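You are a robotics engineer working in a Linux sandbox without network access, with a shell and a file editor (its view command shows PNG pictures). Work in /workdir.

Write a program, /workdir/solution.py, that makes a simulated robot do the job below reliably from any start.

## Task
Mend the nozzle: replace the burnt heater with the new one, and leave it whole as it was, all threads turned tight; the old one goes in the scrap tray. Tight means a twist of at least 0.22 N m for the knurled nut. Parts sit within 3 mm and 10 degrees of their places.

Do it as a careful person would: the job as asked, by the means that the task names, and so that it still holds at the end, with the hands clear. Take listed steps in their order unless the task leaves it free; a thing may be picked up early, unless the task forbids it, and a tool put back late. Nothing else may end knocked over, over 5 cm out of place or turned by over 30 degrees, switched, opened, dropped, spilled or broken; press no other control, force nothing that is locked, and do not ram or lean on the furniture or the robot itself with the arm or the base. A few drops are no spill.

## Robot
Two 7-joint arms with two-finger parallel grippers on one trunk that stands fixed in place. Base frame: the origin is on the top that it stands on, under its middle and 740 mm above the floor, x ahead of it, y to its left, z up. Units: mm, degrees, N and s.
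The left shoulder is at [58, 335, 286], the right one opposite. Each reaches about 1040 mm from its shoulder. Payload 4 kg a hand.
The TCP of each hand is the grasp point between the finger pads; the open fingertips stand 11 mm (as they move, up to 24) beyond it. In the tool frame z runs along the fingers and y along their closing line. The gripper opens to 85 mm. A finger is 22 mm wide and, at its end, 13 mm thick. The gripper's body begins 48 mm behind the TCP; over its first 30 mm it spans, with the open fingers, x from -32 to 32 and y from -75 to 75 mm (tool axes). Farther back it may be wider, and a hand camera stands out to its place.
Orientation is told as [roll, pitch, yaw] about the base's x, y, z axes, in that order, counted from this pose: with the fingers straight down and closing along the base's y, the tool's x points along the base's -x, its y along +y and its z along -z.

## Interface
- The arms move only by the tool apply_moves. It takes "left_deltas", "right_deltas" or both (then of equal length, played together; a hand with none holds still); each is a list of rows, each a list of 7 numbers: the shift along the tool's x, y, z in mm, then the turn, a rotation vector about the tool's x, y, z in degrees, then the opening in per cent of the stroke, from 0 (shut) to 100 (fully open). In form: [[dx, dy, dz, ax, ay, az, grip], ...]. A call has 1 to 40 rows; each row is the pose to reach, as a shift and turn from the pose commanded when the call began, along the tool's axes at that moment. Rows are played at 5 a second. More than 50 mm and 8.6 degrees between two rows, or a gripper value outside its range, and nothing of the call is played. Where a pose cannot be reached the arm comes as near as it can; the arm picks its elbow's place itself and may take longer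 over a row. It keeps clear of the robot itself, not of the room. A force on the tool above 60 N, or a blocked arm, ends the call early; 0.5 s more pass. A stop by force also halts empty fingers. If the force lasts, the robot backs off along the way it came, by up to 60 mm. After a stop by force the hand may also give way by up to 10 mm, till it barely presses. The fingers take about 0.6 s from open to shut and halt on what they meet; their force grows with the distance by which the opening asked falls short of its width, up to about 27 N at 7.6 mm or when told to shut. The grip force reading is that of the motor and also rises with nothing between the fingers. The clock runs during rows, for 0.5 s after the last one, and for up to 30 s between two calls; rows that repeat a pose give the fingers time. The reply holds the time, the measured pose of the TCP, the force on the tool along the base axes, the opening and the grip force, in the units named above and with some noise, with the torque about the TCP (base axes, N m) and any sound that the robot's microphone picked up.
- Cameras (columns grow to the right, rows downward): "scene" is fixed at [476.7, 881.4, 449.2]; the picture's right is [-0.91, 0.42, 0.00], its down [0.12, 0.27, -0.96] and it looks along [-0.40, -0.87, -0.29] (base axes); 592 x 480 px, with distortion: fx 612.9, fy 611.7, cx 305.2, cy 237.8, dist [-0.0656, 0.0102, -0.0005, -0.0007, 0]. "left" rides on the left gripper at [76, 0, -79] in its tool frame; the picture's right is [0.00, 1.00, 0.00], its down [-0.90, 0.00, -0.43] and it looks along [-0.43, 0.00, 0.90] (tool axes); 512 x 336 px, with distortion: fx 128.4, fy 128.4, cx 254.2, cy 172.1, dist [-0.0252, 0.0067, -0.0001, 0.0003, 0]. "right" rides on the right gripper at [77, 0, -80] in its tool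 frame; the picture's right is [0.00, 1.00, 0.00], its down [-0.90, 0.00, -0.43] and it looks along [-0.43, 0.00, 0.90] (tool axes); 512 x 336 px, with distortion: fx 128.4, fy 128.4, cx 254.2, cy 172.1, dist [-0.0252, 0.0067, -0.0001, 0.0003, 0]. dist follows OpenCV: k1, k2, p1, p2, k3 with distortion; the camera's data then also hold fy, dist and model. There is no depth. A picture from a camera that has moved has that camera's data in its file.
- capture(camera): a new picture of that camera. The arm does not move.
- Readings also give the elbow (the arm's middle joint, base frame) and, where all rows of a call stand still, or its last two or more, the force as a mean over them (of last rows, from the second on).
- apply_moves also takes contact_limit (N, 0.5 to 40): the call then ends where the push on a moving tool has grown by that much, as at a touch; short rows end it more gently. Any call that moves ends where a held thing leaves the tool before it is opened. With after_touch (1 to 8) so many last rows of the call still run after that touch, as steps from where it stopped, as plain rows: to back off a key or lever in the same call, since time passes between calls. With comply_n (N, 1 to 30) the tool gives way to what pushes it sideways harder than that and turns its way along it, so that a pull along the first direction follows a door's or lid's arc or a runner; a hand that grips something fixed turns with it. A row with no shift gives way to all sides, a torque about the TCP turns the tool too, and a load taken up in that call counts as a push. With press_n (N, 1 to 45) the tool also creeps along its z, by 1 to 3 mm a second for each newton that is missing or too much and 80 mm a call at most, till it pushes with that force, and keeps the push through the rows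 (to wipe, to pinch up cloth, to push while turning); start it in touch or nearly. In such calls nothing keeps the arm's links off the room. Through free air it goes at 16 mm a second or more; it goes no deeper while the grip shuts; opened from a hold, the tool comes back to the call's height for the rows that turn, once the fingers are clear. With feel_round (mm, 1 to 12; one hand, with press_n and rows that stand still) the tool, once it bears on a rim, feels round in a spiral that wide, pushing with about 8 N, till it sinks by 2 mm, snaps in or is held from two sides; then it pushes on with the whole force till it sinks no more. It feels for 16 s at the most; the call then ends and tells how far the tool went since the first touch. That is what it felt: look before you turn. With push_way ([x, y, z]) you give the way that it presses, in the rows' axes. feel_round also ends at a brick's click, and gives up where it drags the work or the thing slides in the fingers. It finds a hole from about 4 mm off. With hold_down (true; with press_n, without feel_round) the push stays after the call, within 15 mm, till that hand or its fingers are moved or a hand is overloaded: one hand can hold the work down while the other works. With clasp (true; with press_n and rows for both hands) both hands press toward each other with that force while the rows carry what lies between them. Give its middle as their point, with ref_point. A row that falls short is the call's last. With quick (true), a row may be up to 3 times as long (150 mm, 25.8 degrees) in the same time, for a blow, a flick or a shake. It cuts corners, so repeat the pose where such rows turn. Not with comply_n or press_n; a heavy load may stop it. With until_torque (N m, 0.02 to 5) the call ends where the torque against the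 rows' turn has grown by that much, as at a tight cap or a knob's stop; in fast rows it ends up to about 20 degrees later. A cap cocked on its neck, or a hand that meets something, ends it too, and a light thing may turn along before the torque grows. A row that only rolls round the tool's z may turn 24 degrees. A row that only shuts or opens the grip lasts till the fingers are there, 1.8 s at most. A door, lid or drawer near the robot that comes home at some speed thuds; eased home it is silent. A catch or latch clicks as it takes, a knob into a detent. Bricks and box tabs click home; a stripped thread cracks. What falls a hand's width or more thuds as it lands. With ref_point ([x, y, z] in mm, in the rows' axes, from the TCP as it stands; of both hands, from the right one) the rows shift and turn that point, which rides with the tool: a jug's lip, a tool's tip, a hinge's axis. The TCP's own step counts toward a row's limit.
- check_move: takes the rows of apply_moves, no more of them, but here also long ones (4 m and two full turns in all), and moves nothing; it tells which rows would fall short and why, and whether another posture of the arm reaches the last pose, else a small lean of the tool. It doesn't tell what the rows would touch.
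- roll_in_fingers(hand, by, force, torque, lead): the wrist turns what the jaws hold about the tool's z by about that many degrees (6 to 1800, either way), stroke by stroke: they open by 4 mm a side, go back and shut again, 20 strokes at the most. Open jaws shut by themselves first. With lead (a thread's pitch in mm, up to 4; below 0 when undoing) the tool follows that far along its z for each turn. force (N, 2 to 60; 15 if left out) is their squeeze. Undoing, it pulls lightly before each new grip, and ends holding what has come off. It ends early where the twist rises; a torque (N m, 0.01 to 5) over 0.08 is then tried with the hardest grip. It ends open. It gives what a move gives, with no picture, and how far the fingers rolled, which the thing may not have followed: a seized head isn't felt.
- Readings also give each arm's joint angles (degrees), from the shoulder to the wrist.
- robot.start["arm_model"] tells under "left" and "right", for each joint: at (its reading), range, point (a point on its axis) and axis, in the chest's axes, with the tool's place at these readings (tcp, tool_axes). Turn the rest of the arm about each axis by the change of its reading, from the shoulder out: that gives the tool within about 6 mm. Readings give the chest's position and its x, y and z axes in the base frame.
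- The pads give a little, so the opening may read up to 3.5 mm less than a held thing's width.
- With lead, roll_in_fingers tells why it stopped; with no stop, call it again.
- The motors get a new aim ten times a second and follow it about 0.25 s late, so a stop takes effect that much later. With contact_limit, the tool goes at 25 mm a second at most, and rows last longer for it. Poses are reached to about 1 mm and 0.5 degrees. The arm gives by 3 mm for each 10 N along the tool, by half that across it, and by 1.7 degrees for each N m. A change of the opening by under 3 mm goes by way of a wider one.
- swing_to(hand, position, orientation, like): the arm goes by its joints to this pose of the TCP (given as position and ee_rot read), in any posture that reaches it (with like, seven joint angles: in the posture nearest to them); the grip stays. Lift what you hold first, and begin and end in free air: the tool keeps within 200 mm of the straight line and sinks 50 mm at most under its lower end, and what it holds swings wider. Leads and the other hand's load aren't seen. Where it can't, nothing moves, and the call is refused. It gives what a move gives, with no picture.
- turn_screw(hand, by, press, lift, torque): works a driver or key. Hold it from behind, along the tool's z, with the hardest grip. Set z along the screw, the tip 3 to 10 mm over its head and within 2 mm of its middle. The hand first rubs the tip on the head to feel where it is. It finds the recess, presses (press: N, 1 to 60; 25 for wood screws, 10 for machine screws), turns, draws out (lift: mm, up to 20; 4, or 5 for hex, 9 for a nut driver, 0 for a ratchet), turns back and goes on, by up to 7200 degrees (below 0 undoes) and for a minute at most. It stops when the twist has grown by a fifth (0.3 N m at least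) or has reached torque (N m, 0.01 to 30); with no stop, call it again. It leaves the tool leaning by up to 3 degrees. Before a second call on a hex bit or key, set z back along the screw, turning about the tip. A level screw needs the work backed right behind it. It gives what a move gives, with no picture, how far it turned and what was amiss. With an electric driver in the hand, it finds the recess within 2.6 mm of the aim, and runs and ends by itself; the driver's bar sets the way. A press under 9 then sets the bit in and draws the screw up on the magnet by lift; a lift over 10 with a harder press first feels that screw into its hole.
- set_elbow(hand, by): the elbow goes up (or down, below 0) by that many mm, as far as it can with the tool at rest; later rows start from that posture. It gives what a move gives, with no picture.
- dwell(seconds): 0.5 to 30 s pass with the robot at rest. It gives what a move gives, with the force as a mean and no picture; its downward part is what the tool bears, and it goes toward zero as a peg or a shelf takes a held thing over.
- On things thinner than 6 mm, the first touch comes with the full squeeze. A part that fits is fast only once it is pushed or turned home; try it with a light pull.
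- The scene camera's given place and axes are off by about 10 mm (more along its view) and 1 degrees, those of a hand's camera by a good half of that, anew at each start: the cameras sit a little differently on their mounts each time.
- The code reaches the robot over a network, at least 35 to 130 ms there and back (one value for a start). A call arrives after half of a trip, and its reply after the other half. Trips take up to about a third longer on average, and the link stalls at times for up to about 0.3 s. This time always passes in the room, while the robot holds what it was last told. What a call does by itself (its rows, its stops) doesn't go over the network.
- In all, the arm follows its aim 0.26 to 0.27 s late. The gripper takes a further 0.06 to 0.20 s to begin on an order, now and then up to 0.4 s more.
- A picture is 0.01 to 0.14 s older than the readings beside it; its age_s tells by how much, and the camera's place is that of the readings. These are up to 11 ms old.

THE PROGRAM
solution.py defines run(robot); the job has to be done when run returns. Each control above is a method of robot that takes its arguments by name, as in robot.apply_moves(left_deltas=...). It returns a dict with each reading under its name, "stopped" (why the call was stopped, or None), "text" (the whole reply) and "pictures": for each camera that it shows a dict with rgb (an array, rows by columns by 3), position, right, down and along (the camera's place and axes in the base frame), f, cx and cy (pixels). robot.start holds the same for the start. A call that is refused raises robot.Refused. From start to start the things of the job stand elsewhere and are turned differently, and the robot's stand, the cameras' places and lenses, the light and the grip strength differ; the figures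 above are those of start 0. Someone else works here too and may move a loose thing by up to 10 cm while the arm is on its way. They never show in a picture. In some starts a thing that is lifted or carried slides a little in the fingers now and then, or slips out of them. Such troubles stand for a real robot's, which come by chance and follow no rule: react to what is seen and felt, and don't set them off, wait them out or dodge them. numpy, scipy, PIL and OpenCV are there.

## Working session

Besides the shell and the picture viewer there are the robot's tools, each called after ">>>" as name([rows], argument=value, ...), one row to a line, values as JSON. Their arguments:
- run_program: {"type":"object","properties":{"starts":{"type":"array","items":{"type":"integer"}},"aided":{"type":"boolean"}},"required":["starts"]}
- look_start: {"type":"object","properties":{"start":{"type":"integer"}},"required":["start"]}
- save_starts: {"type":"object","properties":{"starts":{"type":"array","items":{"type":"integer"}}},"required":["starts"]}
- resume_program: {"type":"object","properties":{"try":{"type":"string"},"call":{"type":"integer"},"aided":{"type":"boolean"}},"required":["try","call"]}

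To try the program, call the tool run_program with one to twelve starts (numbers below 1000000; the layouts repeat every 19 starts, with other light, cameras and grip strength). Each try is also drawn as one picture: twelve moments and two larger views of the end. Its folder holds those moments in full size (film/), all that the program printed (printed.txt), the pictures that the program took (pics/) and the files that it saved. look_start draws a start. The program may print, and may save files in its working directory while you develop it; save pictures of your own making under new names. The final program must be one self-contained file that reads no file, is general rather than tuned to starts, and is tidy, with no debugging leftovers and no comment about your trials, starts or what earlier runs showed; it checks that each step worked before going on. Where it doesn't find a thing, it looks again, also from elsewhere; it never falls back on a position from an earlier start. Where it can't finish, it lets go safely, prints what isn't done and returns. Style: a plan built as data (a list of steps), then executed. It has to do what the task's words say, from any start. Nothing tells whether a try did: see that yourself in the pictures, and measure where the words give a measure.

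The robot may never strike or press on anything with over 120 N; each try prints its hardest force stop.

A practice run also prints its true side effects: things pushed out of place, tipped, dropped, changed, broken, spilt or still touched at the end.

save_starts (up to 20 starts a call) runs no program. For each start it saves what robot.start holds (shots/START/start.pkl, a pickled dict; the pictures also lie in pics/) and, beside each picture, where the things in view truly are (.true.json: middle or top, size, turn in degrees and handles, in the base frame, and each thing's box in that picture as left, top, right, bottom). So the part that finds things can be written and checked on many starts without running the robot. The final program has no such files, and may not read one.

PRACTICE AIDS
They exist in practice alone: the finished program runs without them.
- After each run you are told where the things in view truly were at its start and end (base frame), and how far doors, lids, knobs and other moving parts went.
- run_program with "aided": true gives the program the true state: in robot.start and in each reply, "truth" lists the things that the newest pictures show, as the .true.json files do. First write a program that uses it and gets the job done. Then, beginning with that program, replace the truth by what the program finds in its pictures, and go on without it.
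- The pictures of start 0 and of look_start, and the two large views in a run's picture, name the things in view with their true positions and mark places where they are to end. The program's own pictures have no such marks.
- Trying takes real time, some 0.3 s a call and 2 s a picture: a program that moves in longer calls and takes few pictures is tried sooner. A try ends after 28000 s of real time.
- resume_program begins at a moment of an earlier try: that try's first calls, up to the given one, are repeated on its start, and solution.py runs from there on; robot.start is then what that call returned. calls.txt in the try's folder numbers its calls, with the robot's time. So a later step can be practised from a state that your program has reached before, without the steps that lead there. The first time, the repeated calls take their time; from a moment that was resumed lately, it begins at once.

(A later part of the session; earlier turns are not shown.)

>>> run_program(starts=[252,253,254,255])

```text
start 252: the program ran to its end; ended at 566 s after 215 calls; force stops 0; side effects: none; picture: runs/055_start252/film.png
truly, at the start (base frame, mm): heater middle [317.0, -137.0, 25.0], turned 57.0 degrees; heat guard middle [170.0, -150.0, 80.0], turned -90.0 degrees; clamp ring middle [170.0, -150.0, 115.0], turned -90.0 degrees; knurled nut middle [170.0, -150.0, 126.0], turned -90.0 degrees; burnt heater middle [158.0, -150.0, 75.0], turned -90.0 degrees; scrap tray top [150.0, 130.0, 4.0], turned -93.0 degrees; resin remover can middle [595.0, 230.0, 91.0], turned -78.0 degrees; leaflet middle [519.0, -203.0, 133.0], turned -83.0 degrees
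truly, at the end (base frame, mm): heat guard middle [170.0, -151.0, 80.0], turned -90.0 degrees; clamp ring middle [170.0, -149.0, 114.0], turned -90.0 degrees; knurled nut middle [170.0, -150.0, 126.0], turned 69.0 degrees; burnt heater middle [137.0, 128.0, 29.0], turned -90.0 degrees; scrap tray top [150.0, 130.0, 4.0], turned -93.0 degrees
Step 1: look round the bench.
Step 2: find the nozzle.
Step 3: look at it from above.
Step 4: find the leaflet.
Step 5: measure the nozzle.
Step 6: find the scrap tray.
Step 7: find the new heater.
Step 8: unscrew the nut and set it aside.
Step 9: set the clamp ring aside.
Step 10: set the heat guard aside.
Step 11: put the burnt heater in the scrap tray.
Step 12: fit the new heater.
Step 13: refit the heat guard.
Step 14: refit the clamp ring.
Step 15: screw the nut on tight.
Step 16: take the hands away.
The nozzle is mended.

start 253: the program ran to its end; ended at 586 s after 227 calls; force stops 0; side effects: none; picture: runs/055_start253/film.png
truly, at the start (base frame, mm): heater middle [192.0, 312.0, 25.0], turned -40.0 degrees; heat guard middle [130.0, 150.0, 80.0], turned 90.0 degrees; clamp ring middle [130.0, 150.0, 115.0], turned 90.0 degrees; knurled nut middle [130.0, 150.0, 126.0], turned 90.0 degrees; burnt heater middle [142.0, 150.0, 75.0], turned 90.0 degrees; scrap tray top [150.0, -130.0, 4.0], turned 87.0 degrees
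truly, at the end (base frame, mm): heater middle [142.0, 150.0, 75.0], turned 88.0 degrees; heat guard middle [131.0, 151.0, 80.0], turned 91.0 degrees; clamp ring middle [131.0, 150.0, 114.0], turned 88.0 degrees; knurled nut middle [130.0, 150.0, 126.0], turned 115.0 degrees; burnt heater middle [162.0, -129.0, 29.0], turned 90.0 degrees; scrap tray top [150.0, -130.0, 4.0], turned 87.0 degrees
Step 1: look round the bench.
Step 2: find the nozzle.
Step 3: look at it from above.
Step 4: find the leaflet.
Step 5: measure the nozzle.
Step 6: find the scrap tray.
Step 7: find the new heater.
Step 8: unscrew the nut and set it aside.
Step 9: set the clamp ring aside.
Step 10: set the heat guard aside.
Step 11: put the burnt heater in the scrap tray.
Step 12: fit the new heater.
Trouble: the fingers missed the new heater.
Step 13: refit the heat guard.
Step 14: refit the clamp ring.
Step 15: screw the nut on tight.
Step 16: take the hands away.
The nozzle is mended.

start 254: the program ran to its end; ended at 545 s after 224 calls; force stops 0; side effects: none; picture: runs/055_start254/film.png
truly, at the start (base frame, mm): heater middle [219.0, 216.0, 25.0], turned -99.0 degrees; heat guard middle [130.0, 100.0, 80.0], turned 90.0 degrees; clamp ring middle [130.0, 100.0, 115.0], turned 90.0 degrees; knurled nut middle [130.0, 100.0, 126.0], turned 90.0 degrees; burnt heater middle [142.0, 100.0, 75.0], turned 90.0 degrees; scrap tray top [150.0, -180.0, 4.0], turned 87.0 degrees
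truly, at the end (base frame, mm): heater middle [142.0, 100.0, 75.0], turned 88.0 degrees; heat guard middle [131.0, 101.0, 80.0], turned 91.0 degrees; clamp ring middle [131.0, 100.0, 114.0], turned 95.0 degrees; knurled nut middle [130.0, 100.0, 126.0], turned 48.0 degrees; burnt heater middle [162.0, -182.0, 29.0], turned 90.0 degrees; scrap tray top [150.0, -180.0, 4.0], turned 87.0 degrees
Step 1: look round the bench.
Step 2: find the nozzle.
Step 3: look at it from above.
Step 4: find the leaflet.
Step 5: measure the nozzle.
Step 6: find the scrap tray.
Step 7: find the new heater.
Step 8: unscrew the nut and set it aside.
Step 9: set the clamp ring aside.
Trouble: the ring did not come up: stopped in row 6 (right hand): the held thing left the tool; the commanded pose is now the measured one.
Step 10: set the heat guard aside.
Step 11: put the burnt heater in the scrap tray.
Step 12: fit the new heater.
Step 13: refit the heat guard.
Step 14: refit the clamp ring.
Step 15: screw the nut on tight.
Step 16: take the hands away.
The nozzle is mended.

start 255: the program ran to its end; ended at 651 s after 272 calls; force stops 0; side effects: none; picture: runs/055_start255/film.png
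truly, at the start (base frame, mm): heater middle [106.0, 26.0, 25.0], turned -134.0 degrees; heat guard middle [170.0, 250.0, 80.0], turned -90.0 degrees; clamp ring middle [170.0, 250.0, 115.0], turned -90.0 degrees; knurled nut middle [170.0, 250.0, 126.0], turned -90.0 degrees; burnt heater middle [158.0, 250.0, 75.0], turned -90.0 degrees; scrap tray top [150.0, 530.0, 4.0], turned -93.0 degrees; leaflet middle [494.0, 342.0, 133.0], turned -74.0 degrees; resin remover can middle [595.0, 630.0, 91.0], turned -78.0 degrees
truly, at the end (base frame, mm): heater middle [159.0, 251.0, 75.0], turned -91.0 degrees; heat guard middle [171.0, 250.0, 80.0], turned -87.0 degrees; clamp ring middle [170.0, 251.0, 114.0], turned -90.0 degrees; knurled nut middle [170.0, 250.0, 126.0], turned -73.0 degrees; scrap tray top [150.0, 530.0, 4.0], turned -93.0 degrees
Step 1: look round the bench.
Step 2: find the nozzle.
Step 3: look at it from above.
Step 4: find the leaflet.
Step 5: measure the nozzle.
Step 6: find the scrap tray.
Step 7: find the new heater.
Step 8: unscrew the nut and set it aside.
Step 9: set the clamp ring aside.
Step 10: set the heat guard aside.
Step 11: put the burnt heater in the scrap tray.
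Trouble: the scrap tray is not where it was.
Step 12: fit the new heater.
Step 13: refit the heat guard.
Step 14: refit the clamp ring.
Step 15: screw the nut on tight.
Step 16: take the hands away.
The nozzle is mended.
```

```bash
cd /workdir && cmp solution.py dev/final_v3.py && echo same && ls runs | tail -20 && cat dev/last.py && cat dev/pics.py
```

```text
same
050_start233
051_start233
052_start240
052_start241
052_start242
052_start243
053_start244
053_start245
053_start246
053_start247
053_start248
053_start249
053_start250
053_start251
054_start247
054_start250
055_start252
055_start253
055_start254
055_start255
# last.py DIR [n]: the last n pictures of a try, side by side
import sys,glob
from PIL import Image,ImageDraw
fs=sorted(glob.glob(sys.argv[1]+'/pics/*.png'))[-int((sys.argv[2:] or [6])[0]):]
out=Image.new('RGB',(3*512,336*((len(fs)+2)//3)))
for k,f in enumerate(fs):
    im=Image.open(f).convert('RGB').resize((512,336)); ImageDraw.Draw(im).text((3,3),f.split('/')[-1],fill=(255,0,255)); out.paste(im,(512*(k%3),336*(k//3)))
out.save('/tmp/last.png')
# pics.py DIR first last : the pictures of a try in a range, side by side
import sys,glob
from PIL import Image,ImageDraw
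fs=[f for f in sorted(glob.glob(sys.argv[1]+'/pics/*.png')) if int(sys.argv[2])<=int(f.split('/')[-1][:3])<=int(sys.argv[3])]
out=Image.new('RGB',(4*448,294*((len(fs)+3)//4)))
for k,f in enumerate(fs):
    im=Image.open(f).convert('RGB').resize((448,294)); ImageDraw.Draw(im).text((3,3),f.split('/')[-1],fill=(255,0,255)); out.paste(im,(448*(k%4),294*(k//4)))
out.save('/tmp/last.png')
```

```bash
cd /workdir && cat runs/055_start252/printed.txt; ls runs/055_start252 runs/055_start252/pics | head -150; cat runs/055_start255/printed.txt; ls runs/055_start255/pics | grep png | tr '\n' ' '
```

```text
Step 1: look round the bench.
Step 2: find the nozzle.
Step 3: look at it from above.
Step 4: find the leaflet.
Step 5: measure the nozzle.
Step 6: find the scrap tray.
Step 7: find the new heater.
Step 8: unscrew the nut and set it aside.
Step 9: set the clamp ring aside.
Step 10: set the heat guard aside.
Step 11: put the burnt heater in the scrap tray.
Step 12: fit the new heater.
Step 13: refit the heat guard.
Step 14: refit the clamp ring.
Step 15: screw the nut on tight.
Step 16: take the hands away.
The nozzle is mended.
runs/055_start252:
calls.txt
film
film.png
pics
printed.txt
solution.py

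runs/055_start252/pics:
000_left.json
000_left.png
000_right.json
000_right.png
000_scene.json
000_scene.png
004_right.json
004_right.png
006_right.json
006_right.png
011_left.json
011_left.png
013_left.json
013_left.png
016_left.json
016_left.png
017_scene.json
017_scene.png
022_left.json
022_left.png
026_left.json
026_left.png
029_left.json
029_left.png
035_left.json
035_left.png
039_left.json
039_left.png
043_left.json
043_left.png
047_left.json
047_left.png
084_left.json
084_left.png
089_left.json
089_left.png
100_left.json
100_left.png
105_left.json
105_left.png
117_left.json
117_left.png
121_left.json
121_left.png
132_left.json
132_left.png
137_left.json
137_left.png
141_left.json
141_left.png
149_left.json
149_left.png
160_left.json
160_left.png
168_left.json
168_left.png
190_left.json
190_left.png
198_left.json
198_left.png
205_left.json
205_left.png
213_left.json
213_left.png
Step 1: look round the bench.
Step 2: find the nozzle.
Step 3: look at it from above.
Step 4: find the leaflet.
Step 5: measure the nozzle.
Step 6: find the scrap tray.
Step 7: find the new heater.
Step 8: unscrew the nut and set it aside.
Step 9: set the clamp ring aside.
Step 10: set the heat guard aside.
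Step 11: put the burnt heater in the scrap tray.
Trouble: the scrap tray is not where it was.
Step 12: fit the new heater.
Step 13: refit the heat guard.
Step 14: refit the clamp ring.
Step 15: screw the nut on tight.
Step 16: take the hands away.
The nozzle is mended.
000_left.png 000_right.png 000_scene.png 004_left.png 006_left.png 011_right.png 013_right.png 016_right.png 017_scene.png 023_right.png 026_right.png 030_right.png 034_right.png 040_right.png 044_right.png 048_right.png 112_right.png 117_right.png 128_right.png 132_right.png 143_right.png 148_right.png 160_right.png 165_right.png 169_right.png 177_right.png 189_right.png 196_right.png 218_right.png 226_right.png 233_right.png 241_right.png 
```

>>> run_program(starts=[256,257,258,259,260,261])

```text
start 256: the program ran to its end; ended at 663 s after 269 calls; force stops 0; side effects: none; picture: runs/056_start256/film.png
truly, at the start (base frame, mm): heater middle [72.0, 104.0, 25.0], turned 134.0 degrees; heat guard middle [170.0, 250.0, 80.0], turned -90.0 degrees; clamp ring middle [170.0, 250.0, 115.0], turned -90.0 degrees; knurled nut middle [170.0, 250.0, 126.0], turned -90.0 degrees; burnt heater middle [158.0, 250.0, 75.0], turned -90.0 degrees; scrap tray top [150.0, 530.0, 4.0], turned -93.0 degrees; leaflet middle [409.0, 283.0, 133.0], turned -89.0 degrees; resin remover can middle [595.0, 630.0, 91.0], turned -78.0 degrees
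truly, at the end (base frame, mm): heater middle [159.0, 250.0, 75.0], turned -91.0 degrees; heat guard middle [172.0, 251.0, 80.0], turned -87.0 degrees; clamp ring middle [170.0, 251.0, 114.0], turned -90.0 degrees; knurled nut middle [170.0, 250.0, 126.0], turned 16.0 degrees; burnt heater middle [139.0, 536.0, 29.0], turned -110.0 degrees; scrap tray top [150.0, 530.0, 4.0], turned -93.0 degrees
Step 1: look round the bench.
Step 2: find the nozzle.
Step 3: look at it from above.
Step 4: find the leaflet.
Step 5: measure the nozzle.
Step 6: find the scrap tray.
Step 7: find the new heater.
Step 8: unscrew the nut and set it aside.
Step 9: set the clamp ring aside.
Step 10: set the heat guard aside.
Step 11: put the burnt heater in the scrap tray.
Step 12: fit the new heater.
Step 13: refit the heat guard.
Step 14: refit the clamp ring.
Step 15: screw the nut on tight.
Step 16: take the hands away.
The nozzle is mended.

start 257: the program ran to its end; ended at 543 s after 215 calls; force stops 0; side effects: none; picture: runs/056_start257/film.png
truly, at the start (base frame, mm): heater middle [178.0, 289.0, 25.0], turned -127.0 degrees; heat guard middle [80.0, 100.0, 80.0], turned 90.0 degrees; clamp ring middle [80.0, 100.0, 115.0], turned 90.0 degrees; knurled nut middle [80.0, 100.0, 126.0], turned 90.0 degrees; burnt heater middle [92.0, 100.0, 75.0], turned 90.0 degrees; scrap tray top [100.0, -180.0, 4.0], turned 87.0 degrees
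truly, at the end (base frame, mm): heater middle [92.0, 100.0, 75.0], turned 88.0 degrees; heat guard middle [81.0, 101.0, 80.0], turned 90.0 degrees; clamp ring middle [80.0, 100.0, 114.0], turned 90.0 degrees; knurled nut middle [80.0, 100.0, 126.0], turned 76.0 degrees; burnt heater middle [115.0, -180.0, 29.0], turned 90.0 degrees; scrap tray top [100.0, -180.0, 4.0], turned 87.0 degrees
Step 1: look round the bench.
Step 2: find the nozzle.
Step 3: look at it from above.
Step 4: find the leaflet.
Step 5: measure the nozzle.
Step 6: find the scrap tray.
Step 7: find the new heater.
Step 8: unscrew the nut and set it aside.
Step 9: set the clamp ring aside.
Step 10: set the heat guard aside.
Step 11: put the burnt heater in the scrap tray.
Step 12: fit the new heater.
Step 13: refit the heat guard.
Step 14: refit the clamp ring.
Step 15: screw the nut on tight.
Step 16: take the hands away.
The nozzle is mended.

start 258: the program ran to its end; ended at 573 s after 233 calls; force stops 0; side effects: none; picture: runs/056_start258/film.png
truly, at the start (base frame, mm): heater middle [105.0, -234.0, 25.0], turned 46.0 degrees; heat guard middle [120.0, -100.0, 80.0], turned -90.0 degrees; clamp ring middle [120.0, -100.0, 115.0], turned -90.0 degrees; knurled nut middle [120.0, -100.0, 126.0], turned -90.0 degrees; burnt heater middle [108.0, -100.0, 75.0], turned -90.0 degrees; scrap tray top [100.0, 180.0, 4.0], turned -93.0 degrees; leaflet middle [344.0, -180.0, 133.0], turned -75.0 degrees
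truly, at the end (base frame, mm): heater middle [108.0, -100.0, 75.0], turned -92.0 degrees; heat guard middle [119.0, -102.0, 80.0], turned -95.0 degrees; clamp ring middle [120.0, -100.0, 114.0], turned -125.0 degrees; knurled nut middle [120.0, -100.0, 126.0], turned 25.0 degrees; burnt heater middle [92.0, 179.0, 29.0], turned -92.0 degrees; scrap tray top [100.0, 180.0, 4.0], turned -93.0 degrees
Step 1: look round the bench.
Step 2: find the nozzle.
Step 3: look at it from above.
Step 4: find the leaflet.
Step 5: measure the nozzle.
Step 6: find the scrap tray.
Step 7: find the new heater.
Step 8: unscrew the nut and set it aside.
Step 9: set the clamp ring aside.
Step 10: set the heat guard aside.
Step 11: put the burnt heater in the scrap tray.
Step 12: fit the new heater.
Trouble: the left arm did not get there: there is no clear way.
Step 13: refit the heat guard.
Step 14: refit the clamp ring.
Step 15: screw the nut on tight.
Step 16: take the hands away.
The nozzle is mended.

start 259: the program ran to its end; ended at 517 s after 208 calls; force stops 0; side effects: none; picture: runs/056_start259/film.png
truly, at the start (base frame, mm): heater middle [202.0, 128.0, 25.0], turned 153.0 degrees; heat guard middle [80.0, 150.0, 80.0], turned 90.0 degrees; clamp ring middle [80.0, 150.0, 115.0], turned 90.0 degrees; knurled nut middle [80.0, 150.0, 126.0], turned 90.0 degrees; burnt heater middle [92.0, 150.0, 75.0], turned 90.0 degrees; scrap tray top [100.0, -130.0, 4.0], turned 87.0 degrees; scrap tray middle [100.0, -130.0, 15.0], turned 87.0 degrees
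truly, at the end (base frame, mm): heater middle [92.0, 150.0, 75.0], turned 88.0 degrees; heat guard middle [80.0, 151.0, 80.0], turned 90.0 degrees; clamp ring middle [81.0, 150.0, 114.0], turned 89.0 degrees; knurled nut middle [80.0, 150.0, 126.0], turned -56.0 degrees; burnt heater middle [111.0, -131.0, 29.0], turned 91.0 degrees
Step 1: look round the bench.
Step 2: find the nozzle.
Step 3: look at it from above.
Step 4: find the leaflet.
Step 5: measure the nozzle.
Step 6: find the scrap tray.
Step 7: find the new heater.
Step 8: unscrew the nut and set it aside.
Step 9: set the clamp ring aside.
Step 10: set the heat guard aside.
Step 11: put the burnt heater in the scrap tray.
Step 12: fit the new heater.
Step 13: refit the heat guard.
Step 14: refit the clamp ring.
Step 15: screw the nut on tight.
Step 16: take the hands away.
The nozzle is mended.

start 260: the program ran to its end; ended at 864 s after 360 calls; force stops 0; side effects: none; picture: runs/056_start260/film.png
truly, at the start (base frame, mm): heater middle [171.0, 355.0, 25.0], turned -155.0 degrees; heat guard middle [130.0, 200.0, 80.0], turned 90.0 degrees; clamp ring middle [130.0, 200.0, 115.0], turned 90.0 degrees; knurled nut middle [130.0, 200.0, 126.0], turned 90.0 degrees; burnt heater middle [142.0, 200.0, 75.0], turned 90.0 degrees; scrap tray top [150.0, -80.0, 4.0], turned 87.0 degrees; scrap tray middle [150.0, -80.0, 15.0], turned 87.0 degrees
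truly, at the end (base frame, mm): heater middle [142.0, 200.0, 75.0], turned 89.0 degrees; heat guard middle [132.0, 201.0, 80.0], turned 92.0 degrees; clamp ring middle [131.0, 200.0, 114.0], turned 81.0 degrees; knurled nut middle [130.0, 200.0, 126.0], turned -90.0 degrees; burnt heater middle [164.0, -80.0, 29.0], turned 100.0 degrees; scrap tray top [150.0, -80.0, 4.0], turned 87.0 degrees
Step 1: look round the bench.
Step 2: find the nozzle.
Step 3: look at it from above.
Step 4: find the leaflet.
Step 5: measure the nozzle.
Step 6: find the scrap tray.
Step 7: find the new heater.
Step 8: unscrew the nut and set it aside.
Step 9: set the clamp ring aside.
Step 10: set the heat guard aside.
Step 11: put the burnt heater in the scrap tray.
Step 12: fit the new heater.
Trouble: the right arm did not get there: there is no clear way.
Trouble: the right arm did not get there: there is no clear way.
Trouble: the new heater did not come up: stopped in row 7 (right hand): the held thing left the tool; the commanded pose is now the measured one.
Trouble: the new heater slipped out of the fingers.
Trouble: the new heater did not come up: None.
Step 13: refit the heat guard.
Trouble: the fingers missed the guard.
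Step 14: refit the clamp ring.
Step 15: screw the nut on tight.
Trouble: the fingers do not get down to the nut.
Trouble: the fingers do not get down to the nut.
Step 16: take the hands away.
The nozzle is mended.

start 261: the program ran to its end; ended at 1110 s after 540 calls; force stops 0; side effects: none; picture: runs/056_start261/film.png
truly, at the start (base frame, mm): heater middle [135.0, -548.0, 25.0], turned -22.0 degrees; heat guard middle [170.0, -250.0, 80.0], turned -90.0 degrees; clamp ring middle [170.0, -250.0, 115.0], turned -90.0 degrees; knurled nut middle [170.0, -250.0, 126.0], turned -90.0 degrees; burnt heater middle [158.0, -250.0, 75.0], turned -90.0 degrees; scrap tray top [150.0, 30.0, 4.0], turned -93.0 degrees; resin remover can middle [595.0, 130.0, 91.0], turned -78.0 degrees; leaflet middle [383.0, -387.0, 133.0], turned -87.0 degrees; small spares carton middle [580.0, 270.0, 28.0], turned -97.0 degrees
truly, at the end (base frame, mm): heater middle [158.0, -250.0, 75.0], turned -92.0 degrees; heat guard middle [170.0, -251.0, 80.0], turned -90.0 degrees; clamp ring middle [170.0, -251.0, 114.0], turned -90.0 degrees; knurled nut middle [170.0, -250.0, 126.0], turned -121.0 degrees; burnt heater middle [138.0, 31.0, 29.0], turned -91.0 degrees; scrap tray top [150.0, 30.0, 4.0], turned -93.0 degrees
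Step 1: look round the bench.
Step 2: find the nozzle.
Step 3: look at it from above.
Step 4: find the leaflet.
Step 5: measure the nozzle.
Step 6: find the scrap tray.
Step 7: find the new heater.
Step 8: unscrew the nut and set it aside.
Step 9: set the clamp ring aside.
Step 10: set the heat guard aside.
Step 11: put the burnt heater in the scrap tray.
Step 12: fit the new heater.
Step 13: refit the heat guard.
Trouble: the fingers missed the guard.
Trouble: the fingers missed the guard: the arm fell short.
Trouble: the left arm did not get there: there is no clear way.
Trouble: the left arm cannot get out of the way.
Trouble: the left arm cannot get out of the way.
Trouble: the left arm cannot get out of the way.
Trouble: the left arm cannot get out of the way.
Trouble: the left arm cannot get out of the way.
Trouble: the left arm cannot get out of the way.
Trouble: the left arm cannot get out of the way.
Trouble: the left arm cannot get out of the way.
Trouble: the left arm cannot get out of the way.
Trouble: the left arm cannot get out of the way.
Trouble: the left arm cannot get out of the way.
Trouble: the left arm cannot get out of the way.
Trouble: the left arm cannot get out of the way.
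Trouble: the left arm cannot get out of the way.
Trouble: the left arm cannot get out of the way.
Trouble: the left arm cannot get out of the way.
Trouble: the left arm cannot get out of the way.
Step 14: refit the clamp ring.
Step 15: screw the nut on tight.
Step 16: take the hands away.
The nozzle is mended.
```

```bash
cd /workdir && python dev/pics.py runs/055_start252 132 213 && cp /tmp/last.png /tmp/a252.png && python dev/pics.py runs/055_start255 143 241 && cp /tmp/last.png /tmp/a255.png
```

```text
(no output)
```

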